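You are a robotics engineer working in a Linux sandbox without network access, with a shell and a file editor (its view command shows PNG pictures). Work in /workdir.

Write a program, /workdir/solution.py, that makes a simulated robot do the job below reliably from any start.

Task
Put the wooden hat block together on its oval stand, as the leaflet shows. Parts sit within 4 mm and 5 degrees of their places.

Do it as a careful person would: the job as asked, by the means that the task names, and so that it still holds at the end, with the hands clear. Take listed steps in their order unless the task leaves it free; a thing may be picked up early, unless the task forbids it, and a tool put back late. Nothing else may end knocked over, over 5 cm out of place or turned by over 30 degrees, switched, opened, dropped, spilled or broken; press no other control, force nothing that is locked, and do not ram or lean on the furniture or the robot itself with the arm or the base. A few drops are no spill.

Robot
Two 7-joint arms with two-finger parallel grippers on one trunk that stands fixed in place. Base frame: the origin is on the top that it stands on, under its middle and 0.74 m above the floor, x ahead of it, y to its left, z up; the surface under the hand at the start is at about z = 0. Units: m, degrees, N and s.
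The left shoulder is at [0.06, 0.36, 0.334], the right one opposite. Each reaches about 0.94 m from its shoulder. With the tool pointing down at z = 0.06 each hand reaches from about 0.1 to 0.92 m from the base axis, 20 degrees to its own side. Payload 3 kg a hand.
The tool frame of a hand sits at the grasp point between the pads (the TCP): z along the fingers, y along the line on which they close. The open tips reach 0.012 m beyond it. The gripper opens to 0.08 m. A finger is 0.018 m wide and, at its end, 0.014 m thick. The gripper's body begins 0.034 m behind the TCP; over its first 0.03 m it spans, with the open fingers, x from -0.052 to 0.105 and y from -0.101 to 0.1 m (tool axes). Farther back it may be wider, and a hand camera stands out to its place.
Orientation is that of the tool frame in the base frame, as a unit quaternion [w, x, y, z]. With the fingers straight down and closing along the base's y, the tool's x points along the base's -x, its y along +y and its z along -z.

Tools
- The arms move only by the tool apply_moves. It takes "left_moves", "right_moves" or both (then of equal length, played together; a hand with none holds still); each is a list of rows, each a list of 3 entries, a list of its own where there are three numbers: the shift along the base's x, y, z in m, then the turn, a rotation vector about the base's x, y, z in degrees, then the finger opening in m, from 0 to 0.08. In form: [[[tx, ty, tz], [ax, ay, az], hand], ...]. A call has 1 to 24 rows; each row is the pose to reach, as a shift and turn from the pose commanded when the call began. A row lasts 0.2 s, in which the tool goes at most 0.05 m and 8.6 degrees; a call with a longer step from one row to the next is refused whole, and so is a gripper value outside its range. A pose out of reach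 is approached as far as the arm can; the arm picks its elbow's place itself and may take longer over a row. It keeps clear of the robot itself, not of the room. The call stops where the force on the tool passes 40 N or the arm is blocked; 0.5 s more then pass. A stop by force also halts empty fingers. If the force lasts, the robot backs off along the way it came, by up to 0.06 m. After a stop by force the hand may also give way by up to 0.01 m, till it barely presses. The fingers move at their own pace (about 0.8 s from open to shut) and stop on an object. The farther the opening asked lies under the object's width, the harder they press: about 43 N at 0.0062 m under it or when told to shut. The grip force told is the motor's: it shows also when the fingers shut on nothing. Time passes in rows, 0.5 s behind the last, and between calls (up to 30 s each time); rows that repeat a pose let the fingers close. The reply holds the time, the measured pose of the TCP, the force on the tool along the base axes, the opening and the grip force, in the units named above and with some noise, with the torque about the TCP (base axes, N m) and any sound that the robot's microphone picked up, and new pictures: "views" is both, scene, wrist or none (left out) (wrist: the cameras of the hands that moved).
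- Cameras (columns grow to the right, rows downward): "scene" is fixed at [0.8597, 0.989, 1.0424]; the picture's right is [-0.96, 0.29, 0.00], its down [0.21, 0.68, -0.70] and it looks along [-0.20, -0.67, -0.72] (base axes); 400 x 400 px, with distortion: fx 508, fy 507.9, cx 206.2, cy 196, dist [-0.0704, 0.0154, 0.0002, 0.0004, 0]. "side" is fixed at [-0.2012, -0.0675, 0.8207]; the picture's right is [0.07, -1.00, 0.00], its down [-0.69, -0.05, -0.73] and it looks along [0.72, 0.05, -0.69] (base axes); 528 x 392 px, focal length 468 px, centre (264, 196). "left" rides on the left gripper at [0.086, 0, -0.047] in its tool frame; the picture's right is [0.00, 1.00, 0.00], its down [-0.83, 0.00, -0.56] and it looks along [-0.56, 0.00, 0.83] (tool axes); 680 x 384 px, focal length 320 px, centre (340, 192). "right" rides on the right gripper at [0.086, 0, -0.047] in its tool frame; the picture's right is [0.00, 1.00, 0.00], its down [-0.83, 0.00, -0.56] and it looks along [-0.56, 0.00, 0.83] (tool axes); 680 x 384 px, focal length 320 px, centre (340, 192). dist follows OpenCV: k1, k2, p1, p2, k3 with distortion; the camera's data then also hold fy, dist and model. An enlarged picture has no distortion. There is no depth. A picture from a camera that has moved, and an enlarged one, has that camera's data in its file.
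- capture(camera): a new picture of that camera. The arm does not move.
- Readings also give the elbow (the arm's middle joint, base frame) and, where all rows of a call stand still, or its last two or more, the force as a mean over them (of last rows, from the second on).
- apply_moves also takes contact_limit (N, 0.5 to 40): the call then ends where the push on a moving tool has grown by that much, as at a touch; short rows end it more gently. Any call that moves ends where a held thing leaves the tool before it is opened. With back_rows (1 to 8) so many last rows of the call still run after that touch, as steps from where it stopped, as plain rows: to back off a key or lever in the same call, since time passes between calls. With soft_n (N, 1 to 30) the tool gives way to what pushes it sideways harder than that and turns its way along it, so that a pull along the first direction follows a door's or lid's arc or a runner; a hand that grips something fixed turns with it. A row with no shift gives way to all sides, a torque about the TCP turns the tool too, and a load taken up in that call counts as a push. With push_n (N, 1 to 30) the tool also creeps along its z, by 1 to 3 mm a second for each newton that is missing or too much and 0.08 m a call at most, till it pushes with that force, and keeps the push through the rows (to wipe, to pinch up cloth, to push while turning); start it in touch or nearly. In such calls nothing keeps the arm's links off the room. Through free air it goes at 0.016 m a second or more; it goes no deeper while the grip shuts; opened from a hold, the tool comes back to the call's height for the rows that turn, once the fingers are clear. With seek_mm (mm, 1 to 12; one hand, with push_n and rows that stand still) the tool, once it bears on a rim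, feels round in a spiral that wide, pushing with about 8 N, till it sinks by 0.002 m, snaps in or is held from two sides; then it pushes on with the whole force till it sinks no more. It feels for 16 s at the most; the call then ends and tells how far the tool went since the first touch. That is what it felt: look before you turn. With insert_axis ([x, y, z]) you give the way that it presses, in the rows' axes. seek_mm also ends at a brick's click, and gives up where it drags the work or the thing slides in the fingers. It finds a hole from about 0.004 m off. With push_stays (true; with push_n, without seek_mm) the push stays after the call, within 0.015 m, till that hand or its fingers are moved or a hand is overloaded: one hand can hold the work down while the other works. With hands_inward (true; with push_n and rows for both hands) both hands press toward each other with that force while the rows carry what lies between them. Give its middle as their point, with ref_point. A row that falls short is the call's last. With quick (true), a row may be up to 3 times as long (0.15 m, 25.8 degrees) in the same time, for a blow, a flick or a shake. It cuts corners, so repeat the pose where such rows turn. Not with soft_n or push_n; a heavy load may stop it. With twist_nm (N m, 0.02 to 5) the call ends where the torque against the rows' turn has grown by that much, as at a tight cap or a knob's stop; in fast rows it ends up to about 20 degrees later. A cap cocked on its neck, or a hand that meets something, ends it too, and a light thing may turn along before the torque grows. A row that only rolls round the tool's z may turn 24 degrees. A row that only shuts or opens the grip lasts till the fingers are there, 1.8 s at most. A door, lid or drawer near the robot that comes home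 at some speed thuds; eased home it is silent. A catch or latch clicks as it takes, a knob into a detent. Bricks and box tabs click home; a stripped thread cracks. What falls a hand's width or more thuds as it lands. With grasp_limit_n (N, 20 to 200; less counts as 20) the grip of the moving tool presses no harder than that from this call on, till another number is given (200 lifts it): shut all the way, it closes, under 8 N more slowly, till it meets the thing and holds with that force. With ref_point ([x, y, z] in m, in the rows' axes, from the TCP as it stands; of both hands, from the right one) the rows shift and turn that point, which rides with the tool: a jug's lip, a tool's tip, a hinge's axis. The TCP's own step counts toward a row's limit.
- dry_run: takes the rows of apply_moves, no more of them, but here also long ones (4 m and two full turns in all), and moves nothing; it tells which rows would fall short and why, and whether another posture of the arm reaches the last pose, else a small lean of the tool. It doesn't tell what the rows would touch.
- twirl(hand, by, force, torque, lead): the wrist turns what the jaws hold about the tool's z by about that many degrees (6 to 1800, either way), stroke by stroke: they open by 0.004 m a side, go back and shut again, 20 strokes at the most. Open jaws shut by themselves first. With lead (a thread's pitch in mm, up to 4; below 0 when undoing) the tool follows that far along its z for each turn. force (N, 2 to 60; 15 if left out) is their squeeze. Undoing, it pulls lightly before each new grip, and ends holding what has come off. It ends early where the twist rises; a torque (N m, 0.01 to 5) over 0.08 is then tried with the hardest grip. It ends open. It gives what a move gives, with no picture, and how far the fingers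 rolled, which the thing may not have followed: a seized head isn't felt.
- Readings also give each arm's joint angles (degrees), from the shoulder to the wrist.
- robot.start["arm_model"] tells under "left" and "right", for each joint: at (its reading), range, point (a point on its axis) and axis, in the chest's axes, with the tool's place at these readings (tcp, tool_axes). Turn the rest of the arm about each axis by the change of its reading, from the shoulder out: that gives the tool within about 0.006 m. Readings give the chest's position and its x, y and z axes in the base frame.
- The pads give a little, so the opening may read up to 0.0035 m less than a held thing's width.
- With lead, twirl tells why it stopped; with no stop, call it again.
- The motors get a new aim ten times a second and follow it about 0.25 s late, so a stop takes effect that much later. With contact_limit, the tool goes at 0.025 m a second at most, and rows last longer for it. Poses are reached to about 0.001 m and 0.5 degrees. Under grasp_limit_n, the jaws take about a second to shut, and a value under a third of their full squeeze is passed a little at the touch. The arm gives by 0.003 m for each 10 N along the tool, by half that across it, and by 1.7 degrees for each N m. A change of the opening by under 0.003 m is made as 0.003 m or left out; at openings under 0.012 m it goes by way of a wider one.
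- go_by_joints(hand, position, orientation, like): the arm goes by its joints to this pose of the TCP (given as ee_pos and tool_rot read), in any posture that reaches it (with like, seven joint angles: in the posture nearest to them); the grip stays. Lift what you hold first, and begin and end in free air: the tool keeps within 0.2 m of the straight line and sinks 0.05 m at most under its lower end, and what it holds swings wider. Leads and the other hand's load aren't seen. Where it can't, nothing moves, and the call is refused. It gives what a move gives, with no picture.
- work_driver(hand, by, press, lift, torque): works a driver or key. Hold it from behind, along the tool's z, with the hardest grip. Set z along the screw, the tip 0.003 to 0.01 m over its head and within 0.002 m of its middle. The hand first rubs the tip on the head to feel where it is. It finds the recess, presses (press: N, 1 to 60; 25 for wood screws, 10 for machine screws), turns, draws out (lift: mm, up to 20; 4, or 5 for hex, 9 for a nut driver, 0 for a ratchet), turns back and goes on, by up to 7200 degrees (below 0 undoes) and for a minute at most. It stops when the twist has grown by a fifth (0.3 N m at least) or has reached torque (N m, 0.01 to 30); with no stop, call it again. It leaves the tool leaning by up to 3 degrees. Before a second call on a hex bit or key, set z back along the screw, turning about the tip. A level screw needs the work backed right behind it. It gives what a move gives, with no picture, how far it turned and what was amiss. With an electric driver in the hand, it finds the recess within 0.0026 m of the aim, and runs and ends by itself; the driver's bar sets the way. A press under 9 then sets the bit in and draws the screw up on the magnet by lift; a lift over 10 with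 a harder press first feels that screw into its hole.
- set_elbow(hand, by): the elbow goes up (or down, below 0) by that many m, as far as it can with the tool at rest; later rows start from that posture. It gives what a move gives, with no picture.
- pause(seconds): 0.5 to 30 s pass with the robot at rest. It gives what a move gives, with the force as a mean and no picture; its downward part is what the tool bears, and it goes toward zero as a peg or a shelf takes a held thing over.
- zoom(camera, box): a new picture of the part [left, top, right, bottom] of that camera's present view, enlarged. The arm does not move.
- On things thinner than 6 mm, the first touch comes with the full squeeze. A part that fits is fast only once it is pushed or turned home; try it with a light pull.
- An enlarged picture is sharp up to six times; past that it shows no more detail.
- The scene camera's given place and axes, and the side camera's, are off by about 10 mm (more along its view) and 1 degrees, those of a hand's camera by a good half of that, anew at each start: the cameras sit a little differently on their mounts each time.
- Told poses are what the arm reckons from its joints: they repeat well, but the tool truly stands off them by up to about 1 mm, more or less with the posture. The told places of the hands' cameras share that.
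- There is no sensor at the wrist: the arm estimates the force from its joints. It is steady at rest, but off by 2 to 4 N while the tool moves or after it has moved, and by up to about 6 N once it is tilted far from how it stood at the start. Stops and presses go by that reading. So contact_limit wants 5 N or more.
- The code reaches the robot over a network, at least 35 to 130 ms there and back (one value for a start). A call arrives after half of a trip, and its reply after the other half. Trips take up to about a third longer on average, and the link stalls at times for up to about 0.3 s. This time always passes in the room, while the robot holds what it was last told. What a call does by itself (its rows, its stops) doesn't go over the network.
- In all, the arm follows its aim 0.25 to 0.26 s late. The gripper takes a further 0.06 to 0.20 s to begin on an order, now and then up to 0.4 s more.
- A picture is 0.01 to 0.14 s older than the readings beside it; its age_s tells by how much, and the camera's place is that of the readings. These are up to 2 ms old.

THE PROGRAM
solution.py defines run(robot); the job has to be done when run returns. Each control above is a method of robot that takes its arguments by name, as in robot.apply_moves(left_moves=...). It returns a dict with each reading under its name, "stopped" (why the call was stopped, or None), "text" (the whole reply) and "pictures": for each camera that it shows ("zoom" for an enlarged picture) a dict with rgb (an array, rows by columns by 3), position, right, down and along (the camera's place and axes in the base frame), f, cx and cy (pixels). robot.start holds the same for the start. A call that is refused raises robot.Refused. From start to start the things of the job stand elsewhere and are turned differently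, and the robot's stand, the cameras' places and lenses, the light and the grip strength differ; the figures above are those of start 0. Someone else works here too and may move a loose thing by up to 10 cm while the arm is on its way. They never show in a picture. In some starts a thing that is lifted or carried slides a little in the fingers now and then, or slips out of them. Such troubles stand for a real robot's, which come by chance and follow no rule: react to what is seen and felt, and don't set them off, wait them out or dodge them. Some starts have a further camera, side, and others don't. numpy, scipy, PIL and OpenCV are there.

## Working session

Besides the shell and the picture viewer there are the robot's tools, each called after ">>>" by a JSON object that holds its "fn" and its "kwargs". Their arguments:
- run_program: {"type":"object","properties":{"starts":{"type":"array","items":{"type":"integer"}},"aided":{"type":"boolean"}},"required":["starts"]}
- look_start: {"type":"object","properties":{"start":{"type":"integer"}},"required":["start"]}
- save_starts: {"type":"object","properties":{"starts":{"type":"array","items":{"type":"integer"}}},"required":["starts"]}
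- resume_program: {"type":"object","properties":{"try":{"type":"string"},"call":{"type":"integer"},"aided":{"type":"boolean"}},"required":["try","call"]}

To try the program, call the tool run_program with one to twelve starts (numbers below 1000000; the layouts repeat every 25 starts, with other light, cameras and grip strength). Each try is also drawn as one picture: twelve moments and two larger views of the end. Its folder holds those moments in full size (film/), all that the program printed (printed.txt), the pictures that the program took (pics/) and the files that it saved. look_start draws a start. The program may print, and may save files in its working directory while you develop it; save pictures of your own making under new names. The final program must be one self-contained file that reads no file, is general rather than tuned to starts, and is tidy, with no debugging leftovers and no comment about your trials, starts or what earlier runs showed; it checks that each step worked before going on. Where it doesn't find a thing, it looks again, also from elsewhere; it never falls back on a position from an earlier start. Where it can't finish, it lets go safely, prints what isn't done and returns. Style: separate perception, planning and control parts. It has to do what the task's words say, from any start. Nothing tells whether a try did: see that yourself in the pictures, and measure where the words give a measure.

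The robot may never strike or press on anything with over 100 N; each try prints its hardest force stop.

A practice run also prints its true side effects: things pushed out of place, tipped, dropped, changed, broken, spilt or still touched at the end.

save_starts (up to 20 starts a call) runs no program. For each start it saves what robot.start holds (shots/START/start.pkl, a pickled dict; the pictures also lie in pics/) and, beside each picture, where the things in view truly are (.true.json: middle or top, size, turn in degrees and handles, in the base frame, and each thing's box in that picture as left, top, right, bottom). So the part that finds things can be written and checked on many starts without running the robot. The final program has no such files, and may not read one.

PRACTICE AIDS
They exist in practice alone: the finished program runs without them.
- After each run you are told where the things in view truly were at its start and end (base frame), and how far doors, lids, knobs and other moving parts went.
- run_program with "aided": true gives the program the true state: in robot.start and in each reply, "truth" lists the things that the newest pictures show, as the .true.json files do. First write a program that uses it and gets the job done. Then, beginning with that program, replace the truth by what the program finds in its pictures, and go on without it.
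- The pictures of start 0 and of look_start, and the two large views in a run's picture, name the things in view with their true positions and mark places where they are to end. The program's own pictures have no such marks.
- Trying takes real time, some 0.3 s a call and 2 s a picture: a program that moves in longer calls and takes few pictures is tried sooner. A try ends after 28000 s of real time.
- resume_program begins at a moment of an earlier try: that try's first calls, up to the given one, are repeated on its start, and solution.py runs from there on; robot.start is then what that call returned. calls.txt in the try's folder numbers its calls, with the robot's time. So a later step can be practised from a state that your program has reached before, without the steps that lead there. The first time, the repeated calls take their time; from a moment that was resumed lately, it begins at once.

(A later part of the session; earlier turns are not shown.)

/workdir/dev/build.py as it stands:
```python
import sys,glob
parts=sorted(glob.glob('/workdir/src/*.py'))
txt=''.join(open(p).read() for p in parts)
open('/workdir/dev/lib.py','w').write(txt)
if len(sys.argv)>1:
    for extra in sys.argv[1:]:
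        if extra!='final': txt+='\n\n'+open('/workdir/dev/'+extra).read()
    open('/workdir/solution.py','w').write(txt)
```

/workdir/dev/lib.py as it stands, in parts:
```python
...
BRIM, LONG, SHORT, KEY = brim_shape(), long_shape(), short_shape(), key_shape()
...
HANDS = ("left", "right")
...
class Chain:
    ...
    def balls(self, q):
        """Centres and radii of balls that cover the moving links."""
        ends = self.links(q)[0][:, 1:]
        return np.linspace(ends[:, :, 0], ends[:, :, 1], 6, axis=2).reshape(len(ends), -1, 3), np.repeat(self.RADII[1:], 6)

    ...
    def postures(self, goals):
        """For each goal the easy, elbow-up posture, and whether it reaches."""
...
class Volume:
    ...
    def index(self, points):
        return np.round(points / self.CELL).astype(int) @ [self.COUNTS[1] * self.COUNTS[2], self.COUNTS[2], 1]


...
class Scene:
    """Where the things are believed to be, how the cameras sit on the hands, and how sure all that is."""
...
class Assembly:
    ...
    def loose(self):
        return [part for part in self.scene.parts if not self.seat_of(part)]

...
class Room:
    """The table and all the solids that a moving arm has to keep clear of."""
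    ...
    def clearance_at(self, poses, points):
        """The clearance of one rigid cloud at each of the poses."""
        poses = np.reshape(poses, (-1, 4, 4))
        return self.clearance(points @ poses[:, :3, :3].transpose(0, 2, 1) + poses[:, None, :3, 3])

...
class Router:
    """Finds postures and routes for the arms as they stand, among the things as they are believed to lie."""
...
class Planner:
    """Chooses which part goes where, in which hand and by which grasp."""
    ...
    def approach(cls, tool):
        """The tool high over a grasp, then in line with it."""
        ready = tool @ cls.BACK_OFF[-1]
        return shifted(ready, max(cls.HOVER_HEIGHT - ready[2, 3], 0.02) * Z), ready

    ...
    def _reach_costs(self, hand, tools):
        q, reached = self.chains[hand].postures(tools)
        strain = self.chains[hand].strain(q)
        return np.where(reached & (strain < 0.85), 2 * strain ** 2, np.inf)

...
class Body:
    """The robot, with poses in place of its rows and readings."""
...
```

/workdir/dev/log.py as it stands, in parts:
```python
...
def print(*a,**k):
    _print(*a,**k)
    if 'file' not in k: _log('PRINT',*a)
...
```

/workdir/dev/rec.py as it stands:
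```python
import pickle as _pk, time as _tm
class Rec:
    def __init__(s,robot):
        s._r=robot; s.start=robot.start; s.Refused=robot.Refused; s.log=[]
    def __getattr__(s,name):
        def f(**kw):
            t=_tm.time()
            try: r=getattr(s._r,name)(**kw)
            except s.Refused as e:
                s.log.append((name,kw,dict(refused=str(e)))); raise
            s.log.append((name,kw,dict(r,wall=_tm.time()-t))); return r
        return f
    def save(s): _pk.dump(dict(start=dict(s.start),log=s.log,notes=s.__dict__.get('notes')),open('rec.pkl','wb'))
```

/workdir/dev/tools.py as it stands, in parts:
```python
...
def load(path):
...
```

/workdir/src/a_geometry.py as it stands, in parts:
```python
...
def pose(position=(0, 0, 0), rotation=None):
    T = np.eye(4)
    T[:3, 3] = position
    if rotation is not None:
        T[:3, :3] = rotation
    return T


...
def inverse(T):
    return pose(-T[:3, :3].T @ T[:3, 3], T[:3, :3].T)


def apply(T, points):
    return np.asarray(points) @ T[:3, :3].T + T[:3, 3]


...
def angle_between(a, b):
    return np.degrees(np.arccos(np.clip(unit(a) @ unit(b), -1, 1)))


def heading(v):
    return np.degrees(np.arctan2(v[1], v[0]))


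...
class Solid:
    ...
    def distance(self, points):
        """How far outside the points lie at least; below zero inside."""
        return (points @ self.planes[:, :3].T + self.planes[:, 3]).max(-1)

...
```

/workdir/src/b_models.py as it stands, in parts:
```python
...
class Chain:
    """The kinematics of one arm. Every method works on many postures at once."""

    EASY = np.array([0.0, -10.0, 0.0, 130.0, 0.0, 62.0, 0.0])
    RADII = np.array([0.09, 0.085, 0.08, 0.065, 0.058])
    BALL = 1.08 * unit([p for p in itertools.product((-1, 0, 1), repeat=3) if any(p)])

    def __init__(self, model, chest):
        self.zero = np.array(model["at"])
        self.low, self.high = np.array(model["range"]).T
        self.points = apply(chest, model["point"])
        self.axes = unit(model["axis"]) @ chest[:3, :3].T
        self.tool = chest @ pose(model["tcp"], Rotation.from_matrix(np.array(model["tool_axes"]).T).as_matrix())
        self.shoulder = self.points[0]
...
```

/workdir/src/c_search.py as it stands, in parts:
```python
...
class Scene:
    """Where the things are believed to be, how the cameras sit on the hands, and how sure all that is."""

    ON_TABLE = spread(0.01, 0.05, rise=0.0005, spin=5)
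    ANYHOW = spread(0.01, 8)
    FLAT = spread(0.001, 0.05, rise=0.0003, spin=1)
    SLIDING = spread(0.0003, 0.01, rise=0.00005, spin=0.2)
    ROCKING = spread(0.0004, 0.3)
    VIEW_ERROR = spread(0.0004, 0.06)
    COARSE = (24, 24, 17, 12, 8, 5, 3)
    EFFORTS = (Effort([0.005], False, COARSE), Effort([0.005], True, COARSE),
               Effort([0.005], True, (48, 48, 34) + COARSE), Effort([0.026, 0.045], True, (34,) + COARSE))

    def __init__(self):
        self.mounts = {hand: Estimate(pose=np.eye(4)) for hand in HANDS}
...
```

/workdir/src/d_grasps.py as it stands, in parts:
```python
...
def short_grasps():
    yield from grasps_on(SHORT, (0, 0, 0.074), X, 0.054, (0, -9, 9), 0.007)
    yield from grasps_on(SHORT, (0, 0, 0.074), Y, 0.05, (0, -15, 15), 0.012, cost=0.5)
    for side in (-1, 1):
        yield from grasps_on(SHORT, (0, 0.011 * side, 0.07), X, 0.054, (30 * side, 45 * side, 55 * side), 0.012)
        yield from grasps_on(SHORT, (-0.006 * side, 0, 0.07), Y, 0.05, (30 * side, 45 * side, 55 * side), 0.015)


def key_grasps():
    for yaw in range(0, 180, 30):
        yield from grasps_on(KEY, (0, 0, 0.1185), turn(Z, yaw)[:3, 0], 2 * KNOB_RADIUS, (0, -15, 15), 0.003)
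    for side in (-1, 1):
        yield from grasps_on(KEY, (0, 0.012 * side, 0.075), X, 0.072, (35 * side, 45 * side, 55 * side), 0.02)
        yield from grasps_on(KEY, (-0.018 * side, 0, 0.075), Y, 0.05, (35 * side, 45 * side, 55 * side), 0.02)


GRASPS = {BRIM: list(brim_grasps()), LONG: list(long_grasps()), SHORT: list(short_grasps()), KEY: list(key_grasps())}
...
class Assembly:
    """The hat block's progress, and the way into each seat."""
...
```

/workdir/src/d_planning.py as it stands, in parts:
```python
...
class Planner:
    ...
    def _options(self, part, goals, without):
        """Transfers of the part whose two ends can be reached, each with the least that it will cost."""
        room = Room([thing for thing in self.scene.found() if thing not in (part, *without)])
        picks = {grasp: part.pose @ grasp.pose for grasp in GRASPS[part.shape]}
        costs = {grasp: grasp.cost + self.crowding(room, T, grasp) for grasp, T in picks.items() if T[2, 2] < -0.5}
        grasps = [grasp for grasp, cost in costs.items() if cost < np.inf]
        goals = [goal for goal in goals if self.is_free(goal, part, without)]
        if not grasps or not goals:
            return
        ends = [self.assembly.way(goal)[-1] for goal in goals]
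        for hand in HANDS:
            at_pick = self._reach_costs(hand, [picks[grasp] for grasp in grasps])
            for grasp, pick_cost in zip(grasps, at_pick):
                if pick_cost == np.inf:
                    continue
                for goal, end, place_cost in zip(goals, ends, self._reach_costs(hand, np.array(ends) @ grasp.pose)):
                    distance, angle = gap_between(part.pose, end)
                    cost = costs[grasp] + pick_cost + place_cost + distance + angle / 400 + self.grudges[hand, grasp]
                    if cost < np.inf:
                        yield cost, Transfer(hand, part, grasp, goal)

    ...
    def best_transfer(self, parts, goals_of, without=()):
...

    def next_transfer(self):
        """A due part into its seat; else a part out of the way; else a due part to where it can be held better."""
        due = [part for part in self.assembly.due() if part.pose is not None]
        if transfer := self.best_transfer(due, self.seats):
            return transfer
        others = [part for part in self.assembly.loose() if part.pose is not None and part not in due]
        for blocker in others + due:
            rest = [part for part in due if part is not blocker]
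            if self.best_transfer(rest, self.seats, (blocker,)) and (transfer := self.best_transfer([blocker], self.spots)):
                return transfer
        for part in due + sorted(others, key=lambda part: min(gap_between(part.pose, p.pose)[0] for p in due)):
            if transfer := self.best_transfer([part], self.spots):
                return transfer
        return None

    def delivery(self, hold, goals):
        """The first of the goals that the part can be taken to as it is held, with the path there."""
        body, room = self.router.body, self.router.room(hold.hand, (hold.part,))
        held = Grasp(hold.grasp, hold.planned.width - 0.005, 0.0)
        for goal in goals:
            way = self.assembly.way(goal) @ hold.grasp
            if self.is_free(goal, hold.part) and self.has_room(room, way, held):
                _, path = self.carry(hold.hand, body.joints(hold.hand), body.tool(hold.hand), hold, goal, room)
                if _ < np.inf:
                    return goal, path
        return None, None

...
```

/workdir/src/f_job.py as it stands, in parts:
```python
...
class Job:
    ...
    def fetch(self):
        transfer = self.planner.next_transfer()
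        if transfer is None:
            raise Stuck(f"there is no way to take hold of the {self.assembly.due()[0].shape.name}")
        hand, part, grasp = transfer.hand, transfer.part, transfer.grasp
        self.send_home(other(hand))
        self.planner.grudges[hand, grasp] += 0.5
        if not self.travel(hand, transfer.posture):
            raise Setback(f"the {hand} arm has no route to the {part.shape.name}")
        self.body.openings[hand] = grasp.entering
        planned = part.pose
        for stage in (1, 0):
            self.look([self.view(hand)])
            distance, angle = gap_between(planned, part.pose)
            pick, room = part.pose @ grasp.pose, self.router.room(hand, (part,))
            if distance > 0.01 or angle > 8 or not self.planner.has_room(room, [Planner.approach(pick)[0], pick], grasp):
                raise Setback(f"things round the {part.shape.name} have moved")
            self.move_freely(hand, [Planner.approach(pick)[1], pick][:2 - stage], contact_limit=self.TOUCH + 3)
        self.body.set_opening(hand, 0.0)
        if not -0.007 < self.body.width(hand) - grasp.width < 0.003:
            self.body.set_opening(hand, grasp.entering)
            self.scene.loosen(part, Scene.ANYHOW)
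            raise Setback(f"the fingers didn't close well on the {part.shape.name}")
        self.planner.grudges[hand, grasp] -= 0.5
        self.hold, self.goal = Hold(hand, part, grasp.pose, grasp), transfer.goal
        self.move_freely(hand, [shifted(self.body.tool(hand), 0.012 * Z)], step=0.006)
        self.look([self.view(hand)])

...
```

```bash
cd /workdir; python - <<'E'
p='src/d_grasps.py'; s=open(p).read()
s=s.replace("(0, 0.011 * side, 0.07)","(0, -0.011 * side, 0.07)").replace("(-0.006 * side, 0, 0.07)","(0.006 * side, 0, 0.07)")
s=s.replace("(0, 0.012 * side, 0.075)","(0, -0.012 * side, 0.075)").replace("(-0.018 * side, 0, 0.075)","(0.018 * side, 0, 0.075)")
open(p,'w').write(s)
E
export OMP_NUM_THREADS=1 OPENBLAS_NUM_THREADS=1; python dev/build.py rec.py log.py; cd dev; cat > tmp_a.py <<'E'
from tools import *
for sh in (SHORT,KEY):
    G=GRASPS[sh]; print(sh.name,len(G),sorted({(round(angle_between(g.pose[:3,2],-Z)),round(g.width*1e3),round(g.pose[2,3]*1e3)) for g in G}))
path='../runs/011_start6/rec.pkl'
D,shots=load(path); sc=Scene()
class R: start=D['start']
body=Body(R)
for t,T in zip(sc.things,pickle.load(open(path.replace('rec','scene'),'rb'))): t.pose=T; print(t.shape.name[:5],T[:3,3],round(heading(T[:3,0])),T[:3,2])
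A=Assembly(sc); pl=Planner(Router(body,sc),A)
for part in sc.parts[2:4]:
  for g in GRASPS[LONG]:
    T=part.pose@g.pose
    print(T[:3,2],{th.shape.name[:2]+str(i):round(1e3*min(Room([th]).clearance_at(T@pl.BACK_OFF,g.points)),1) for i,th in enumerate(sc.things) if th is not part and min(Room([th]).clearance_at(T@pl.BACK_OFF,g.points))<.01},[pl._reach_costs(h,[T]).round(2) for h in HANDS])
E
python tmp_a.py
```

```text
short crown piece 36 [(0, 50, 74), (0, 50, 75), (0, 54, 75), (9, 54, 76), (9, 54, 77), (15, 50, 76), (15, 50, 77), (15, 50, 79), (30, 50, 73), (30, 50, 81), (30, 50, 82), (30, 54, 77), (45, 50, 73), (45, 50, 81), (45, 50, 82), (45, 54, 73), (45, 54, 75), (45, 54, 76), (55, 50, 73), (55, 50, 79), (55, 50, 85), (55, 54, 73)]
key piece 60 [(0, 22, 118), (15, 22, 120), (35, 50, 79), (35, 50, 83), (35, 72, 79), (45, 50, 81), (45, 50, 82), (45, 72, 78), (55, 50, 78), (55, 50, 79), (55, 72, 78)]
board [ 0.48   0.038 -0.   ] 91 [-0.001 -0.001  1.   ]
leafl [ 0.176 -0.046  0.001] 0 [-0.003 -0.     1.   ]
stand [0.48  0.038 0.012] 91 [ 0.002 -0.002  1.   ]
brim  [ 0.484 -0.297  0.011] -89 [-0.001 -0.001  1.   ]
brim  [ 0.483 -0.171  0.011] -89 [ 0.    -0.002  1.   ]
long  [0.317 0.258 0.012] -150 [-0.124 -0.003  0.992]
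long  [0.461 0.313 0.013] 89 [ 0.006 -0.     1.   ]
short [0.629 0.222 0.013] -169 [-0.001 -0.004  1.   ]
short [0.567 0.315 0.013] 88 [-0.002 -0.008  1.   ]
key p [0.56  0.4   0.012] 1 [ 0.004 -0.006  1.   ]
[ 0.124  0.003 -0.992] {} [array([inf]), array([0.])]
[ 0.124  0.003 -0.992] {} [array([inf]), array([0.])]
[-0.013 -0.074 -0.997] {} [array([inf]), array([0.])]
[-0.013 -0.074 -0.997] {} [array([inf]), array([0.])]
[ 0.258  0.08  -0.963] {} [array([inf]), array([0.])]
[ 0.258  0.08  -0.963] {} [array([inf]), array([0.])]
[-0.149 -0.149 -0.978] {} [array([inf]), array([0.])]
[-0.149 -0.149 -0.978] {} [array([inf]), array([0.])]
[ 0.385  0.155 -0.91 ] {} [array([inf]), array([0.])]
[ 0.385  0.155 -0.91 ] {'le1': np.float64(4.5)} [array([inf]), array([0.])]
[-0.006  0.    -1.   ] {'sh8': np.float64(5.1)} [array([0.21]), array([0.])]
[-0.006  0.    -1.   ] {'sh8': np.float64(5.1)} [array([0.]), array([inf])]
[-0.002  0.157 -0.988] {'sh8': np.float64(3.6)} [array([inf]), array([0.])]
[-0.002  0.157 -0.988] {'sh8': np.float64(2.6)} [array([0.]), array([inf])]
[-0.009 -0.156 -0.988] {'sh8': np.float64(8.3)} [array([0.]), array([inf])]
[-0.009 -0.156 -0.988] {'sh8': np.float64(9.2)} [array([0.]), array([inf])]
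[ 0.001  0.309 -0.951] {'sh8': np.float64(4.5)} [array([inf]), array([0.])]
[ 0.001  0.309 -0.951] {'sh8': np.float64(5.9)} [array([0.]), array([inf])]
[-0.012 -0.308 -0.951] {} [array([0.]), array([inf])]
[-0.012 -0.308 -0.951] {} [array([0.]), array([inf])]
```

```bash
cd /workdir/dev; export OMP_NUM_THREADS=1 OPENBLAS_NUM_THREADS=1; cat >> tmp_a.py <<'E'
print('----')
part=sc.parts[2]; hand='right'; ch=body.chains[hand]
room=pl.router.room(hand,(part,),True)
g=GRASPS[LONG][0]; pick=part.pose@g.pose; hv,rd=pl.approach(pick)
print(pl.router.homes['left'])
for T in (hv,rd,pick):
    q=ch.postures(T)[0]; c,r=ch.balls(q)
    print(q.round(),[(i,round(1e3*(s.distance(apply(inverse(P),c[0]))-r).min()),(s.distance(apply(inverse(P),c[0]))-r).argmin()) for i,(s,P) in enumerate(room.solids) if (s.distance(apply(inverse(P),c[0]))-r).min()<.03],len(room.solids))
E
python tmp_a.py | sed -n '/----/,$p'
```

```text
----
[-25.21  -33.332  -0.    137.865   0.005  75.468 -25.2  ]
[[  71.   26.   -1.  102.   -8.   50. -134.]] [(1, 5, np.int64(1)), (36, 26, np.int64(6))] 43
[[  71.   31.   -2.  103.   -8.   43. -133.]] [(1, 3, np.int64(1))] 43
[[  71.   38.   -2.  102.   -9.   37. -133.]] [(1, -4, np.int64(3))] 43
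```

```bash
cd /workdir; python - <<'E'
p='src/b_models.py'; s=open(p).read()
s=s.replace("RADII = np.array([0.09, 0.085, 0.08, 0.065, 0.058])","RADII = np.array([0.09, 0.072, 0.08, 0.065, 0.058])")
s=s.replace("BALL = 1.08 *","BALL = 1.12 *")
open(p,'w').write(s)
p='src/d_planning.py'; s=open(p).read()
old=s[s.index("    def next_transfer("):s.index("    def delivery(")]
new='''    def next_transfer(self):
        """A due part into its seat, or else to where it can be held better; but first whatever blocks that."""
        due = [part for part in self.assembly.due() if part.pose is not None]
        others = [part for part in self.assembly.loose() if part.pose is not None and part not in due]
        for goals in (self.seats, self.spots):
            if transfer := self.best_transfer(due, goals):
                return transfer
            if others and self.best_transfer(due, goals, others):
                blockers = others
                for part in others:
                    fewer = [blocker for blocker in blockers if blocker is not part]
                    blockers = fewer if fewer and self.best_transfer(due, goals, fewer) else blockers
                if transfer := self.best_transfer(blockers, self.spots):
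                    return transfer
        return None

'''
s=s.replace(old,new)
s=s.replace("distance + angle / 400 + self.grudges[hand, grasp]","distance + angle / 400\n                    cost += self.grudges[hand, grasp] + self.grudges[part]")
open(p,'w').write(s)
p='src/f_job.py'; s=open(p).read()
s=s.replace("        self.planner.grudges[hand, grasp] -= 0.5\n","        self.planner.grudges[hand, grasp] -= 0.5\n        self.planner.grudges[part] += 1\n")
open(p,'w').write(s)
E
export OMP_NUM_THREADS=1 OPENBLAS_NUM_THREADS=1; python dev/build.py rec.py log.py; cd dev; python t8.py 011_start{0,6,9,8} 012_start{16,19,21}
```

```text
1_start0 Rbr l0 y0 3s|Rbr l0 y0 1s|Rlo l0 y0 0s|Rlo l0 y0 0s|Lsh l0 y0 1s|Lsh l0 y0 1s|Lke PARK l45 y-12 1s|Lke l0 y0 1s|
1_start6 Lbr l0 y0 3s|Rbr l0 y33 2s|Rlo l0 y0 0s|Llo l0 y0 0s|Lsh l0 y0 1s|Lke PARK l0 y0 2s|Lsh l0 y0 0s|Lke l0 y0 1s|
1_start9 Lbr l0 y0 3s|Lbr l15 y48 2s|Rlo l0 y0 0s|Llo l0 y0 0s|Lsh l0 y0 1s|Lsh l0 y0 0s|Lke PARK l35 y-12 0s|Lke l0 y0 1s|
1_start8 Lbr l0 y0 3s|Rbr l0 y17 2s|Llo l0 y0 0s|NONE 0s
_start16 Lbr l0 y0 3s|Rbr l0 y33 2s|Rlo l0 y0 0s|Llo l0 y0 0s|Lsh l0 y0 1s|Lsh l0 y0 1s|Lke PARK l35 y-12 0s|Lke l0 y0 1s|
_start19 Lbr l0 y0 3s|Rbr l0 y33 2s|Rlo l0 y0 0s|Llo l0 y0 0s|Lsh l0 y0 1s|Lsh l0 y0 1s|Lke PARK l35 y-12 0s|Lke l0 y0 1s|
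_start21 Rbr l0 y0 3s|Rbr l0 y33 1s|Rlo l0 y0 0s|Llo l18 y0 0s|Lsh l0 y0 1s|Lsh l0 y0 1s|Lke PARK l35 y-12 1s|Lke l0 y0 1s|
```

>>> {"fn": "run_program", "kwargs": {"starts": [2]}}

```text
start 2: the program ran to its end; ended at 65 s after 28 calls; force stops 0; side effects: hat brim0 is still touched; picture: runs/013_start2/film.png
truly, at the start (base frame, m): oval block stand middle [0.525, 0.03, 0.03], turned 90.0 degrees; brim half middle [0.525, -0.179, 0.026], turned -90.0 degrees; brim half middle [0.572, -0.394, 0.025], turned 111.0 degrees; long crown piece middle [0.394, 0.27, 0.063], turned -115.0 degrees; long crown piece middle [0.51, 0.305, 0.063], turned 88.0 degrees; short crown piece middle [0.674, 0.218, 0.063], turned 156.0 degrees; short crown piece middle [0.615, 0.305, 0.063], turned 87.0 degrees; key piece middle [0.662, 0.407, 0.073], turned -81.0 degrees; hat board middle [0.525, 0.03, 0.006], turned 90.0 degrees
truly, at the end (base frame, m): oval block stand middle [0.525, 0.03, 0.03], turned 90.0 degrees; brim half middle [0.524, -0.178, 0.037], turned -90.0 degrees; brim half middle [0.572, -0.394, 0.025], turned 111.0 degrees; long crown piece middle [0.394, 0.27, 0.063], turned -115.0 degrees; long crown piece middle [0.51, 0.305, 0.063], turned 88.0 degrees; short crown piece middle [0.674, 0.218, 0.063], turned 156.0 degrees; short crown piece middle [0.615, 0.305, 0.063], turned 87.0 degrees; key piece middle [0.662, 0.407, 0.073], turned -81.0 degrees; hat board middle [0.525, 0.03, 0.006], turned 90.0 degrees; leaflet middle [0.175, -0.002, 0.133], turned 87.0 degrees
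Traceback (most recent call last):
  File "solution.py", line 1713, in run
    try: _run(robot)
         ~~~~^^^^^^^
  File "solution.py", line 1648, in run
    job.work()
    ~~~~~~~~^^
  File "solution.py", line 1428, in work
    self.fetch()
    ~~~~~~~~~~^^
  File "solution.py", line 1578, in fetch
    self.look([self.view(hand)])
    ~~~~~~~~~^^^^^^^^^^^^^^^^^^^
  File "solution.py", line 1497, in look
    if gone := self.track(views):
               ~~~~~~~~~~^^^^^^^
  File "solution.py", line 1487, in track
    self.scene.assume(hold.part, hold.part.pose, Scene.IN_HAND)
                                                 ^^^^^^^^^^^^^
AttributeError: type object 'Scene' has no attribute 'IN_HAND'
```

```bash
cd /workdir; sed -i 's/^    SLIDING = /    IN_HAND = spread(0.003, 3)\n    SLIDING = /' src/c_search.py; python dev/build.py rec.py log.py; wc -l src/*; cat runs/013_start2/log.txt | cut -c1-200
```

```text
  132 src/a_geometry.py
  277 src/b_models.py
  170 src/c_perception.py
  284 src/c_search.py
  138 src/d_grasps.py
  318 src/d_planning.py
   74 src/e_control.py
  259 src/f_job.py
 1652 total
#1 swing l [0.4, 0.52, 0.42]
#2 swing r [0.4, -0.52, 0.42]
#3 swing l [0.49, 0.45, 0.47]
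#5 swing l [0.45, 0.15, 0.47]
#7 swing l [0.54, 0.15, 0.49]
#9 swing l [0.54, 0.54, 0.46]
#11 swing l [0.4, 0.52, 0.42]
#12 swing r [0.49, -0.45, 0.47]
#14 swing r [0.45, -0.15, 0.47]
#16 swing r [0.54, -0.15, 0.49]
#18 swing r [0.54, -0.54, 0.46]
#20 swing r [0.4, -0.52, 0.42]
search 8v 8s missing []
PLAN 3.3s left br at [0.525, -0.177, 0.012] grasp [0.046, 0.0, 0.014] lean 0 seat True [0.525, -0.034, 0.026] q [51.0, 43.0, -0.0, 72.0, -0.0, 65.0, -128.0]
#21 swing l [0.53, -0.22, 0.21]
  track 1v 0.1s bo 142 100% 0.6 0.1|le 21 78% 0.2 0.1|st 139 92% 0.8 0.2|br 204 87% 0.4 0.4|br 188 84% 0.5 0.3|
#23 t58 l 5r d[-0.4, -0.3, -124.5] a[-0.4, -0.1, -0.3] o56 cl12.0 -> [525.1, -222.8, 86.0] F[-1.0, 0.2, 0.3] w55.9  
  track 1v 0.1s bo 111 100% 0.3 0.0|st 122 75% 0.2 0.2|br 285 84% 0.2 0.2|br 115 73% 0.3 0.2|
#25 t62 l 3r d[0.1, 0.6, -59.8] a[0.0, -0.3, 0.2] o56 cl12.0 -> [525.2, -222.7, 26.4] F[-0.9, 0.5, -0.5] w55.9  
#26 t64 l 3r d[0.0, 0.0, 0.0] a[0, 0, 0] o0 clNone -> [525.0, -222.8, 26.0] F[0.2, 1.0, -0.3] w42.6  
#27 t65 l 2r d[0.0, 0.0, 12.0] a[0.0, 0.0, 0.0] o0 clNone -> [524.5, -222.8, 37.3] F[-0.8, 0.4, -2.6] w42.6  
PRINT Traceback (most recent call last):
  File "solution.py", line 1713, in run
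    try: _run(robot)
         ~~~~^^^^^^^
  File "solution.py", line 1648, in run
    job.work()
    ~~~~~~~~^^
  File "solution.py", line 1428, in work
    self.fetch()
    ~~~~~~~~~~^^
  File "solution.py", line 1578, in fetch
    self.look([self.view(hand)])
    ~~~~~~~~~^^^^^^^^^^^^^^^^^^^
  File "solution.py", line 1497, in look
    if gone := self.track(views):
               ~~~~~~~~~~^^^^^^^
  File "solution.py", line 1487, in track
    self.scene.assume(hold.part, hold.part.pose, Scene.IN_HAND)
                                                 ^^^^^^^^^^^^^
AttributeError: type object 'Scene' has no attribute 'IN_HAND'

wall 66s calls 28
```

>>> {"fn": "run_program", "kwargs": {"starts": [2]}}

```text
start 2: the program ran to its end; ended at 322 s after 206 calls; force stops 0; side effects: none; picture: runs/014_start2/film.png
truly, at the start (base frame, m): oval block stand middle [0.525, 0.03, 0.03], turned 90.0 degrees; brim half middle [0.525, -0.179, 0.026], turned -90.0 degrees; brim half middle [0.572, -0.394, 0.025], turned 111.0 degrees; long crown piece middle [0.394, 0.27, 0.063], turned -115.0 degrees; long crown piece middle [0.51, 0.305, 0.063], turned 88.0 degrees; short crown piece middle [0.674, 0.218, 0.063], turned 156.0 degrees; short crown piece middle [0.615, 0.305, 0.063], turned 87.0 degrees; key piece middle [0.662, 0.407, 0.073], turned -81.0 degrees; hat board middle [0.525, 0.03, 0.006], turned 90.0 degrees
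truly, at the end (base frame, m): oval block stand middle [0.525, 0.03, 0.03], turned 90.0 degrees; brim half middle [0.526, -0.037, 0.042], turned -90.0 degrees; brim half middle [0.526, 0.097, 0.042], turned 90.0 degrees; long crown piece middle [0.577, 0.03, 0.079], turned -90.0 degrees; long crown piece middle [0.475, 0.03, 0.079], turned 90.0 degrees; short crown piece middle [0.526, -0.034, 0.079], turned -89.0 degrees; short crown piece middle [0.526, 0.094, 0.079], turned 90.0 degrees; key piece middle [0.526, 0.03, 0.089], turned -90.0 degrees
The hat block is put together.
```

```bash
cd /workdir; sed -n '15,$p' runs/014_start2/log.txt | grep -v swing | cut -c1-150 | sed -n '8,200p' | grep -v 'o[0-9][0-9] cl12' | sed 's/ -> /→/; s/, /,/g; s/clNone//' | head -120
```

```text
#29 t63 l 9r d[0.5,139.2,54.0] a[-0.4,-0.4,0.3] o0 →[525.3,-83.3,92.2] F[-0.3,-0.4,-1.9] w42.6  
  track 2v 0.1s bo 177 99% 0.3 0.1|le 31 89% 0.7 0.3|st 217 87% 1.2 0.1|*br 262 75% 1.1 0.4|lo 38 95% 0.4 0.3|sh 21 97% 1.1 0.2|
#33 t67 l 2r d[-0.5,-1.0,-11.0] a[-0.3,-0.2,-0.3] o0 cl12.0→[525.4,-84.2,81.0] F[-1.5,-0.1,-0.3] w42.6  
  track 2v 0.1s bo 183 99% 0.1 0.0|le 31 89% 0.2 0.0|st 178 86% 0.2 0.1|*br 263 77% 0.1 0.5|lo 34 96% 0.2 0.1|sh 28 91% 0.3 0.4|
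#36 t68 l 1r d[-0.6,0.1,-0.3] a[0.1,0.0,-0.7] o0 cl12.0→[524.6,-83.9,80.6] F[-1.5,-0.6,-0.3] w42.6  
#37 t69 l 1r d[0.2,-0.2,-13.4] a[-0.3,0.4,0.3] o0 cl9.0→[524.6,-84.2,67.4] F[-2.1,-0.2,-1.4] w42.6  
#38 t70 l 1r d[0.2,2.8,-1.2] a[0.1,-0.2,-0.3] o0 cl9.0→[525.0,-81.6,65.6] F[-2.2,-1.1,-1.2] w42.6  
#39 t71 l 1r d[-0.2,0.4,-25.9] a[0.1,-0.1,-0.3] o0 cl9.0→[525.3,-81.2,41.5] F[-2.3,0.0,2.8] w42.6  
#40 t73 l 3r d[0.0,0.0,0.0] a[0,0,0] o51 →[525.1,-81.1,41.7] F[-1.9,-0.6,0.6] w50.6  
#41 t76 l 13r d[-0.6,0.4,168.3] a[0.0,0.0,0.0] o51 →[524.2,-80.6,208.6] F[-0.9,0.0,-0.2] w50.6  
  track 2v 0.2s bo 364 99% 0.1 0.0|le 54 83% 0.2 0.2|st 338 81% 0.2 0.0|br 547 80% 0.7 0.6|lo 90 93% 0.4 0.5|sh 86 88% 1.1 0.9|sh 22 82% 0.6 0.3|
SEATED br -0.1 0.5 -0.3|
PLAN 1.3s right br at [0.573,-0.392,0.009] grasp [0.039,-0.033,0.014] lean 0 seat True [0.525,0.097,0.026] q [-1.0,7.0,0.0,130.0,8.0,44.0,
  track 1v 0.1s bo 97 99% 0.3 0.0|st 50 61% 0.1 0.0|br 197 88% 0.3 0.5|
  track 1v 0.1s bo 46 97% 0.1 0.2|br 299 89% 0.4 0.1|
#50 t94 r 3r d[0.0,0.0,0.0] a[0,0,0] o0 →[589.0,-346.7,28.3] F[-0.1,-0.6,0.3] w42.6  
#51 t95 r 3r d[0.0,0.0,12.0] a[0.0,0.0,0.0] o0 →[588.8,-345.9,40.2] F[-0.2,0.8,-0.3] w42.6  
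  track 1v 0.1s bo 19 100% 0.1 0.1|*br 142 96% 0.7 0.8|
#53 t100 r 20r d[-25.1,391.7,54.9] a[-4.2,0.9,-17.3] o0 →[564.4,45.6,95.4] F[1.2,0.3,-0.4] w42.6  
#54 t102 r 4r d[-5.9,92.2,-2.7] a[-1.0,0.2,-4.1] o0 →[558.4,138.0,92.7] F[1.1,0.2,-0.8] w42.6  
  track 2v 0.2s bo 219 100% 1.1 0.2|le 103 72% 0.5 0.2|st 173 79% 0.2 0.0|br 82 61% 0.6 0.1|*br 232 59% 1.0 0.7|lo 135 99% 1.8 0.3|lo 40 90% 0.6 0.8|s
#58 t106 r 2r d[0.3,-0.5,-12.8] a[-0.2,0.5,-0.5] o0 cl12.0→[558.4,137.1,80.1] F[0.5,0.9,-0.5] w42.6  
  track 2v 0.2s bo 210 100% 0.2 0.0|le 108 70% 0.4 0.0|st 139 86% 0.1 0.0|br 93 71% 0.4 0.0|*br 229 54% 0.2 0.3|lo 140 98% 0.1 0.1|lo 39 93% 0.2 0.0|s
#61 t107 r 1r d[0.2,0.1,-0.3] a[-0.3,-0.2,0.4] o0 cl12.0→[558.3,137.1,79.6] F[0.4,0.1,-1.2] w42.6  
#62 t108 r 1r d[0.3,0.1,-13.3] a[-0.0,0.4,-0.1] o0 cl9.0→[558.6,137.3,65.8] F[0.7,-1.1,-1.6] w42.6  
#63 t109 r 1r d[-0.1,-2.8,-0.5] a[-0.2,-0.4,-0.1] o0 cl9.0→[558.6,133.9,65.5] F[1.5,0.3,-1.2] w42.6  
#64 t111 r 1r d[-0.1,0.3,-26.7] a[0.0,0.1,-0.1] o0 cl9.0→[558.5,134.0,41.4] F[1.6,-1.9,-0.1] w42.6 STOP stopped in row 1 (right hand): the 
#65 t112 r 3r d[0.0,0.0,0.0] a[0,0,0] o51 →[558.5,134.4,41.4] F[0.7,0.0,1.8] w51.5  
#66 t115 r 12r d[-0.0,0.5,168.6] a[0.0,0.0,0.0] o51 →[558.1,135.2,209.7] F[1.1,0.1,0.0] w51.5  
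  track 2v 0.2s bo 422 100% 0.2 0.1|le 123 70% 0.6 0.2|st 229 80% 0.4 0.0|br 436 70% 0.1 0.2|br 498 64% 0.8 0.4|lo 121 97% 0.2 0.2|lo 39 93% 0.1 0.0|s
SEATED br 0.6 0.2 -0.3|br 0.2 -0.5 -0.5|
PLAN 0.5s right lo at [0.393,0.272,0.012] grasp [0.0,0.0,0.075] lean 0 seat True [0.576,0.03,0.027] q [62.0,36.0,0.0,84.0,0.0,59.0,-4.0]
  track 1v 0.1s bo 33 100% 0.2 0.0|st 42 89% 0.2 0.0|br 37 49% 2.0 0.3|lo 107 98% 0.4 0.5|lo 120 97% 1.6 0.9|sh 42 82% 0.6 0.1|sh 101 98% 0.8 0.3|ke 3
  track 1v 0.1s bo 25 99% 0.2 0.0|st 39 68% 0.4 0.0|br 24 56% 0.2 0.0|lo 104 98% 0.7 0.5|lo 166 98% 0.5 0.2|
#75 t130 r 3r d[0.0,0.0,0.0] a[0,0,0] o0 →[394.1,269.8,86.2] F[0.8,0.2,2.6] w49.7  
#76 t131 r 2r d[0.0,0.0,12.0] a[0.0,0.0,0.0] o0 →[394.0,269.3,98.7] F[1.1,0.6,-3.1] w49.7  
  track 1v 0.1s lo 57 99% 0.6 0.2|*lo 65 96% 1.1 0.7|
#78 t135 r 15r d[171.8,-238.8,55.2] a[0.1,0.1,24.7] o0 →[565.5,30.8,153.7] F[0.6,0.4,-3.1] w49.7  
  track 2v 0.2s bo 87 98% 0.2 0.0|st 132 76% 0.2 0.4|br 327 62% 0.8 0.4|br 250 75% 1.3 0.6|lo 52 95% 1.2 0.6|*lo 179 87% 0.4 0.9|sh 99 83% 0.9 0.5|
#82 t139 r 2r d[0.6,-1.3,-12.2] a[0.6,0.0,1.3] o0 cl12.0→[566.5,29.9,141.5] F[-0.5,0.8,-2.8] w49.7  
  track 2v 0.2s bo 88 99% 0.1 0.0|st 127 77% 0.1 0.2|br 325 71% 0.2 0.0|br 240 78% 0.1 0.0|lo 51 98% 0.3 0.4|*lo 175 83% 0.4 0.3|sh 99 85% 0.5 0.3|
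#85 t140 r 1r d[-0.3,-0.5,0.0] a[-0.1,0.2,-0.1] o0 cl12.0→[565.9,29.0,141.7] F[-0.1,0.8,-3.0] w49.7  
#86 t143 r 2r d[0.4,0.4,-37.7] a[0.2,0.0,-0.1] o0 cl9.0→[566.1,29.6,104.0] F[1.2,-0.3,-1.7] w49.7  
#87 t144 r 1r d[10.2,-0.2,-0.5] a[-0.1,0.3,-0.1] o0 cl9.0→[576.4,29.4,103.4] F[1.2,0.7,-3.2] w49.5  
#88 t144 r 1r d[-0.1,0.1,-3.9] a[-0.1,-0.4,-0.1] o0 cl9.0→[576.8,29.7,102.3] F[-2.3,-0.8,2.8] w49.7  
#89 t146 r 3r d[0.0,0.0,0.0] a[0,0,0] o59 →[576.8,29.5,102.3] F[0.2,0.2,0.1] w59.6  
#90 t148 r 8r d[0.8,0.0,107.7] a[0.0,0.0,0.0] o59 →[577.3,29.0,207.0] F[1.1,-0.7,-0.8] w59.6  
  track 2v 0.2s bo 100 98% 0.2 0.0|st 159 81% 0.4 0.1|br 346 72% 0.2 0.2|br 384 84% 0.3 0.1|lo 117 83% 0.5 0.7|lo 268 89% 0.6 0.7|sh 153 77% 0.8 0.4|s
SEATED br -0.1 1.1 0.4|br 0.8 0.2 0.5|lo -0.6 2.2 0.5|
PLAN 0.2s left lo at [0.51,0.306,0.011] grasp [0.0,0.0,0.075] lean 0 seat True [0.474,0.031,0.026] q [7.0,-5.0,0.0,145.0,-0.0,40.0,-85.0]
  track 1v 0.1s bo 63 98% 0.4 0.1|le 124 75% 0.6 0.9|st 75 81% 0.2 0.0|br 60 67% 0.2 0.0|br 123 53% 0.3 0.0|lo 118 99% 1.0 0.6|lo 20 99% 0.7 0.1|sh 95
  track 1v 0.1s bo 48 98% 0.1 0.0|le 40 84% 0.5 0.0|st 61 82% 0.3 0.0|br 97 53% 0.1 0.0|lo 160 99% 0.7 0.1|sh 21 77% 0.1 0.2|sh 183 94% 0.6 0.1|ke 30 
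#99 t164 l 3r d[0.0,0.0,0.0] a[0,0,0] o0 →[509.8,306.8,85.8] F[-1.3,0.2,0.9] w49.5  
#100 t165 l 2r d[0.0,0.0,12.0] a[0.0,0.0,0.0] o0 →[509.2,306.9,97.2] F[-0.8,-0.8,-2.9] w49.5  
  track 1v 0.1s bo 38 99% 0.1 0.1|*lo 133 98% 0.9 0.4|sh 106 90% 0.1 0.1|
#102 t168 l 15r d[-25.3,-275.7,55.6] a[0.3,-0.7,1.7] o0 →[484.3,31.0,152.6] F[-0.8,-0.2,-3.8] w49.5  
  track 2v 0.2s bo 105 100% 0.6 0.1|le 41 83% 0.5 0.0|st 141 85% 0.3 0.2|br 248 78% 0.9 0.3|br 301 86% 0.3 0.0|*lo 199 92% 0.7 0.3|lo 216 93% 0.6 0.1|
#106 t174 l 2r d[-0.0,1.2,-11.5] a[-0.4,0.4,0.5] o0 cl12.0→[484.8,31.8,141.8] F[-0.7,-0.4,-3.9] w49.5  
  track 2v 0.2s bo 105 100% 0.3 0.0|le 36 89% 0.2 0.0|st 136 87% 0.1 0.1|br 249 81% 0.1 0.0|br 313 85% 0.1 0.1|*lo 201 93% 0.2 0.1|lo 199 96% 0.1 0.1|
#109 t175 l 1r d[-0.5,0.3,-0.3] a[0.3,-0.0,-0.3] o0 cl12.0→[483.9,32.6,142.0] F[-0.6,-0.3,-3.8] w49.5  
#110 t177 l 2r d[0.4,-0.5,-38.0] a[-0.1,0.2,0.2] o0 cl9.0→[484.2,32.0,103.2] F[-1.7,-0.1,-3.0] w49.5  
#111 t178 l 1r d[-9.9,0.1,0.3] a[-0.0,-0.0,-0.1] o0 cl9.0→[474.3,32.2,104.2] F[-1.0,-0.1,-4.2] w49.5  
#112 t179 l 1r d[-0.0,-0.1,-4.7] a[-0.0,-0.0,-0.1] o0 cl9.0→[474.5,32.0,101.5] F[-1.0,-0.1,-3.8] w49.5 STOP stopped in row 1 (left hand): t
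#113 t180 l 3r d[0.0,0.0,0.0] a[0,0,0] o59 →[474.5,32.0,101.4] F[-1.1,0.1,-1.0] w59.6  
#114 t182 l 8r d[0.0,0.2,108.6] a[0.0,0.0,0.0] o59 →[474.4,31.8,210.2] F[-1.2,0.0,-0.7] w59.6  
  track 2v 0.2s bo 138 100% 0.6 0.0|le 152 74% 0.2 0.3|st 149 88% 0.0 0.1|br 278 78% 0.2 0.1|br 266 87% 0.1 0.0|lo 215 96% 0.5 0.4|lo 269 89% 0.3 0.2|
SEATED br -0.1 1.2 0.5|br 0.6 -0.1 0.2|lo -0.2 0.7 0.2|lo -0.1 1.3 0.2|
PLAN 0.7s left sh at [0.615,0.306,0.012] grasp [0.0,0.0,0.075] lean 0 seat True [0.525,0.095,0.027] q [5.0,10.0,0.0,125.0,1.0,45.0,-178.0]
  track 1v 0.1s bo 124 98% 0.5 0.1|le 16 89% 0.2 0.0|st 140 79% 0.1 0.1|br 209 77% 0.2 0.1|lo 71 92% 0.2 0.7|lo 23 99% 0.2 0.1|sh 76 97% 0.5 0.7|sh 11
  track 1v 0.1s bo 126 98% 0.1 0.0|st 91 82% 0.1 0.0|br 140 69% 0.2 0.1|lo 48 89% 0.7 0.2|sh 98 94% 0.5 0.1|sh 160 98% 0.7 0.1|ke 140 99% 0.6 0.2|
#123 t199 l 3r d[0.0,0.0,0.0] a[0,0,0] o0 →[614.8,305.6,86.3] F[-1.9,-0.8,0.0] w53.1  
#124 t200 l 2r d[0.0,0.0,12.0] a[0.0,0.0,0.0] o0 →[614.3,305.5,98.0] F[-1.7,-0.4,-2.1] w53.1  
  track 1v 0.1s bo 104 97% 0.1 0.0|st 81 83% 0.0 0.0|br 78 51% 0.1 0.0|sh 97 85% 0.6 0.3|*sh 97 98% 0.4 0.8|ke 115 96% 0.4 0.2|
#126 t204 l 18r d[-89.2,-221.6,126.7] a[0.6,-0.6,2.3] o0 →[525.7,83.7,225.3] F[-1.0,1.0,-2.0] w53.1  
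  track 2v 0.3s bo 679 100% 0.3 0.1|le 76 77% 0.7 0.1|st 113 78% 0.2 0.1|br 290 75% 0.7 0.4|br 173 82% 0.3 0.1|lo 191 83% 1.2 0.9|lo 179 94% 0.2 0.0|s
#130 t208 l 2r d[-0.7,0.5,-12.5] a[0.2,-0.3,0.9] o0 cl12.0→[525.0,84.5,212.4] F[-1.7,0.9,-1.0] w53.1  
  track 2v 0.3s bo 677 99% 0.1 0.0|le 76 77% 0.3 0.1|st 115 79% 0.1 0.1|br 295 74% 0.1 0.1|br 178 82% 0.1 0.1|lo 198 92% 0.1 0.1|lo 186 94% 0.1 0.0|sh
#133 t209 l 1r d[0.1,-0.1,-0.1] a[-0.4,0.1,-0.0] o0 cl12.0→[524.8,84.7,212.0] F[-1.3,0.6,-1.0] w53.1  
#134 t214 l 4r d[0.3,-0.1,-108.2] a[0.3,0.2,0.1] o0 cl9.0→[525.6,84.3,104.3] F[-1.4,0.9,-1.0] w53.1  
#135 t215 l 1r d[-0.5,9.3,-1.0] a[-0.0,-0.2,-0.0] o0 cl9.0→[525.3,93.9,103.3] F[-1.5,0.9,-1.3] w53.1  
#136 t216 l 1r d[-0.2,-0.3,-4.0] a[-0.0,-0.2,-0.0] o0 cl9.0→[525.5,93.8,102.2] F[-0.8,1.0,0.1] w53.1 STOP stopped in row 1 (left hand): the
#137 t218 l 3r d[0.0,0.0,0.0] a[0,0,0] o63 →[525.5,93.8,102.2] F[-0.9,1.1,0.1] w63.0  
#138 t220 l 8r d[-0.5,-0.8,107.8] a[0.0,0.0,0.0] o63 →[524.4,92.5,210.2] F[-1.3,0.3,-0.8] w63.0  
  track 2v 0.3s bo 709 99% 0.1 0.0|le 166 79% 0.5 0.1|st 114 81% 0.1 0.1|br 292 76% 0.1 0.0|br 147 89% 0.1 0.2|lo 233 85% 0.0 0.0|lo 167 95% 0.3 0.4|s
SEATED br 0.1 0.7 0.1|br 0.6 0.2 0.7|lo -0.1 0.2 0.4|lo -0.4 1.7 -0.0|sh 1.4 -0.7 0.6|
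PLAN 0.6s left sh at [0.673,0.219,0.011] grasp [0.0,0.0,0.075] lean 0 seat True [0.525,-0.033,0.026] q [13.0,22.0,-0.0,107.0,-1.0,51.0,-99
  track 1v 0.1s bo 75 99% 0.6 0.1|le 63 86% 0.1 0.0|st 124 78% 0.2 0.2|br 50 59% 0.1 0.1|br 153 76% 0.4 0.2|lo 29 91% 0.2 0.0|sh 110 92% 0.3 1.0|sh 20
  track 1v 0.1s bo 52 98% 0.1 0.0|st 77 82% 0.3 0.1|br 34 51% 0.1 0.1|br 119 67% 0.2 0.0|sh 161 89% 0.3 0.1|
#147 t233 l 3r d[0.0,0.0,0.0] a[0,0,0] o0 →[674.1,219.0,85.9] F[-0.1,-1.1,0.3] w53.4  
#148 t234 l 2r d[0.0,0.0,12.0] a[0.0,0.0,0.0] o0 →[673.9,219.2,98.3] F[-0.6,-0.2,-1.6] w53.4  
  track 1v 0.0s bo 44 96% 0.0 0.1|*sh 97 86% 1.3 0.7|
#150 t239 l 20r d[-99.0,-162.2,126.1] a[0.5,-0.0,76.1] o0 →[574.1,56.6,223.9] F[-1.4,1.0,-1.6] w53.4  
#151 t241 l 7r d[-49.5,-81.1,-0.1] a[0.3,-0.0,38.1] o0 →[524.8,-24.7,223.9] F[-1.1,-0.3,-2.4] w53.4  
  track 2v 0.2s bo 369 99% 0.7 0.0|le 70 74% 0.5 0.3|st 131 68% 0.3 0.0|br 351 79% 0.3 0.0|br 61 84% 0.6 0.1|lo 159 96% 0.3 0.1|lo 138 66% 0.4 0.0|*sh
#155 t245 l 2r d[-0.7,-0.5,-12.1] a[0.3,0.2,0.4] o0 cl12.0→[524.7,-24.8,212.0] F[-0.9,-0.1,-2.4] w53.4  
  track 2v 0.2s bo 352 99% 0.3 0.0|le 71 74% 0.3 0.1|st 139 66% 0.0 0.0|br 360 84% 0.1 0.0|br 63 86% 0.2 0.2|lo 167 96% 0.1 0.0|lo 140 80% 0.3 0.1|*sh
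#158 t246 l 1r d[-0.7,-0.1,-0.1] a[-0.1,-0.2,0.1] o0 cl12.0→[523.6,-24.9,212.3] F[-0.6,-0.3,-2.7] w53.4  
#159 t251 l 4r d[0.4,0.3,-108.9] a[0.3,0.2,-0.3] o0 cl9.0→[524.2,-24.7,104.6] F[-3.1,1.3,2.6] w52.9  
#160 t252 l 1r d[-0.2,-8.9,-1.8] a[0.1,0.0,0.1] o0 cl9.0→[524.9,-33.9,105.0] F[-3.4,3.3,7.2] w52.9  
#161 t253 l 1r d[-0.9,0.3,-6.2] a[-0.3,0.1,-0.1] o0 cl9.0→[524.9,-34.0,104.9] F[-2.1,0.2,1.2] w52.9 STOP stopped in row 1 (left hand): the 
#162 t256 l 11r d[0.0,0.0,107.0] a[0.0,0.0,0.0] o0 →[524.4,-33.1,212.0] F[-0.6,-0.5,-1.8] w52.9  
  track 2v 0.2s bo 347 100% 0.2 0.0|le 71 74% 0.2 0.1|st 142 69% 0.0 0.0|br 361 86% 0.1 0.1|br 60 91% 0.2 0.1|lo 160 96% 0.1 0.0|lo 115 77% 0.3 0.2|*s
#165 t257 l 2r d[-0.1,8.0,1.8] a[-1.6,-0.1,-0.5] o0 cl12.0→[524.8,-25.6,213.8] F[-1.5,-0.5,-1.5] w52.9  
  track 2v 0.2s bo 360 99% 0.2 0.0|le 70 75% 0.2 0.1|st 139 68% 0.1 0.0|br 356 85% 0.1 0.0|br 62 90% 0.1 0.1|lo 166 97% 0.0 0.0|lo 139 77% 0.2 0.4|*sh
#168 t258 l 1r d[-0.5,0.4,-0.0] a[0.1,0.3,0.3] o0 cl12.0→[524.1,-25.2,213.1] F[-1.3,0.0,-1.0] w52.9  
#169 t263 l 4r d[0.2,0.3,-107.8] a[-0.1,-0.2,0.4] o0 cl9.0→[524.1,-25.5,106.5] F[-1.1,0.4,-1.8] w52.9  
#170 t264 l 1r d[0.2,-8.4,-1.7] a[0.1,0.2,-0.1] o0 cl9.0→[524.3,-33.4,104.6] F[-0.5,1.3,-0.4] w52.9  
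#171 t265 l 1r d[0.0,-0.5,-3.8] a[-0.1,-0.2,-0.2] o0 cl9.0→[524.4,-33.8,104.6] F[-0.9,1.0,0.0] w52.9 STOP stopped in row 1 (left hand): the
#172 t267 l 3r d[0.0,0.0,0.0] a[0,0,0] o63 →[524.4,-33.8,104.5] F[-0.2,0.8,-0.6] w62.8  
#173 t269 l 8r d[0.7,0.4,105.5] a[0.0,0.0,0.0] o63 →[524.8,-33.4,209.4] F[-1.1,-1.0,-0.6] w62.8  
  track 2v 0.2s bo 372 99% 0.0 0.0|le 70 75% 0.2 0.1|st 142 66% 0.1 0.0|br 361 83% 0.0 0.0|br 60 90% 0.1 0.1|lo 145 94% 0.0 0.1|lo 165 82% 0.1 0.1|sh 
SEATED br 0.1 0.5 -0.2|br 1.0 0.2 0.8|lo -0.2 0.3 0.1|lo -0.3 1.7 0.5|sh 0.7 0.6 0.8|sh 0.8 -0.9 0.5|
PLAN 0.7s left ke at [0.661,0.409,0.012] grasp [0.0,0.0,0.118] lean 0 seat True [0.525,0.031,0.026] q [-4.0,17.0,-0.0,114.0,-1.0,48.0,-174
  track 1v 0.1s bo 111 100% 0.8 0.1|st 81 83% 0.1 0.0|br 116 70% 0.4 0.0|lo 37 89% 0.2 0.1|sh 36 85% 0.2 0.1|ke 177 93% 1.0 1.2|
  track 1v 0.1s bo 86 99% 0.3 0.1|st 95 84% 0.1 0.0|br 135 69% 0.2 0.0|lo 23 89% 0.1 0.1|sh 26 94% 0.3 0.3|ke 193 95% 0.3 0.1|
#182 t285 l 3r d[0.0,0.0,0.0] a[0,0,0] o0 →[661.5,407.7,129.5] F[-1.3,-0.2,0.1] w21.2  
#183 t286 l 3r d[0.0,0.0,12.0] a[0.0,0.0,0.0] o0 →[661.4,407.7,141.2] F[-1.2,-0.2,-1.4] w21.2  
  track 1v 0.1s bo 55 97% 0.1 0.0|st 82 92% 0.1 0.0|br 81 63% 0.1 0.0|*ke 191 92% 1.0 0.4|
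#185 t290 l 20r d[-105.6,-294.7,126.7] a[0.5,0.2,-6.5] o0 →[555.8,112.9,267.2] F[-0.1,0.3,-3.0] w21.2  
#186 t292 l 4r d[-30.2,-84.2,-0.1] a[0.2,0.1,-1.9] o0 →[525.1,28.6,267.9] F[-0.7,0.4,-2.7] w21.2  
```

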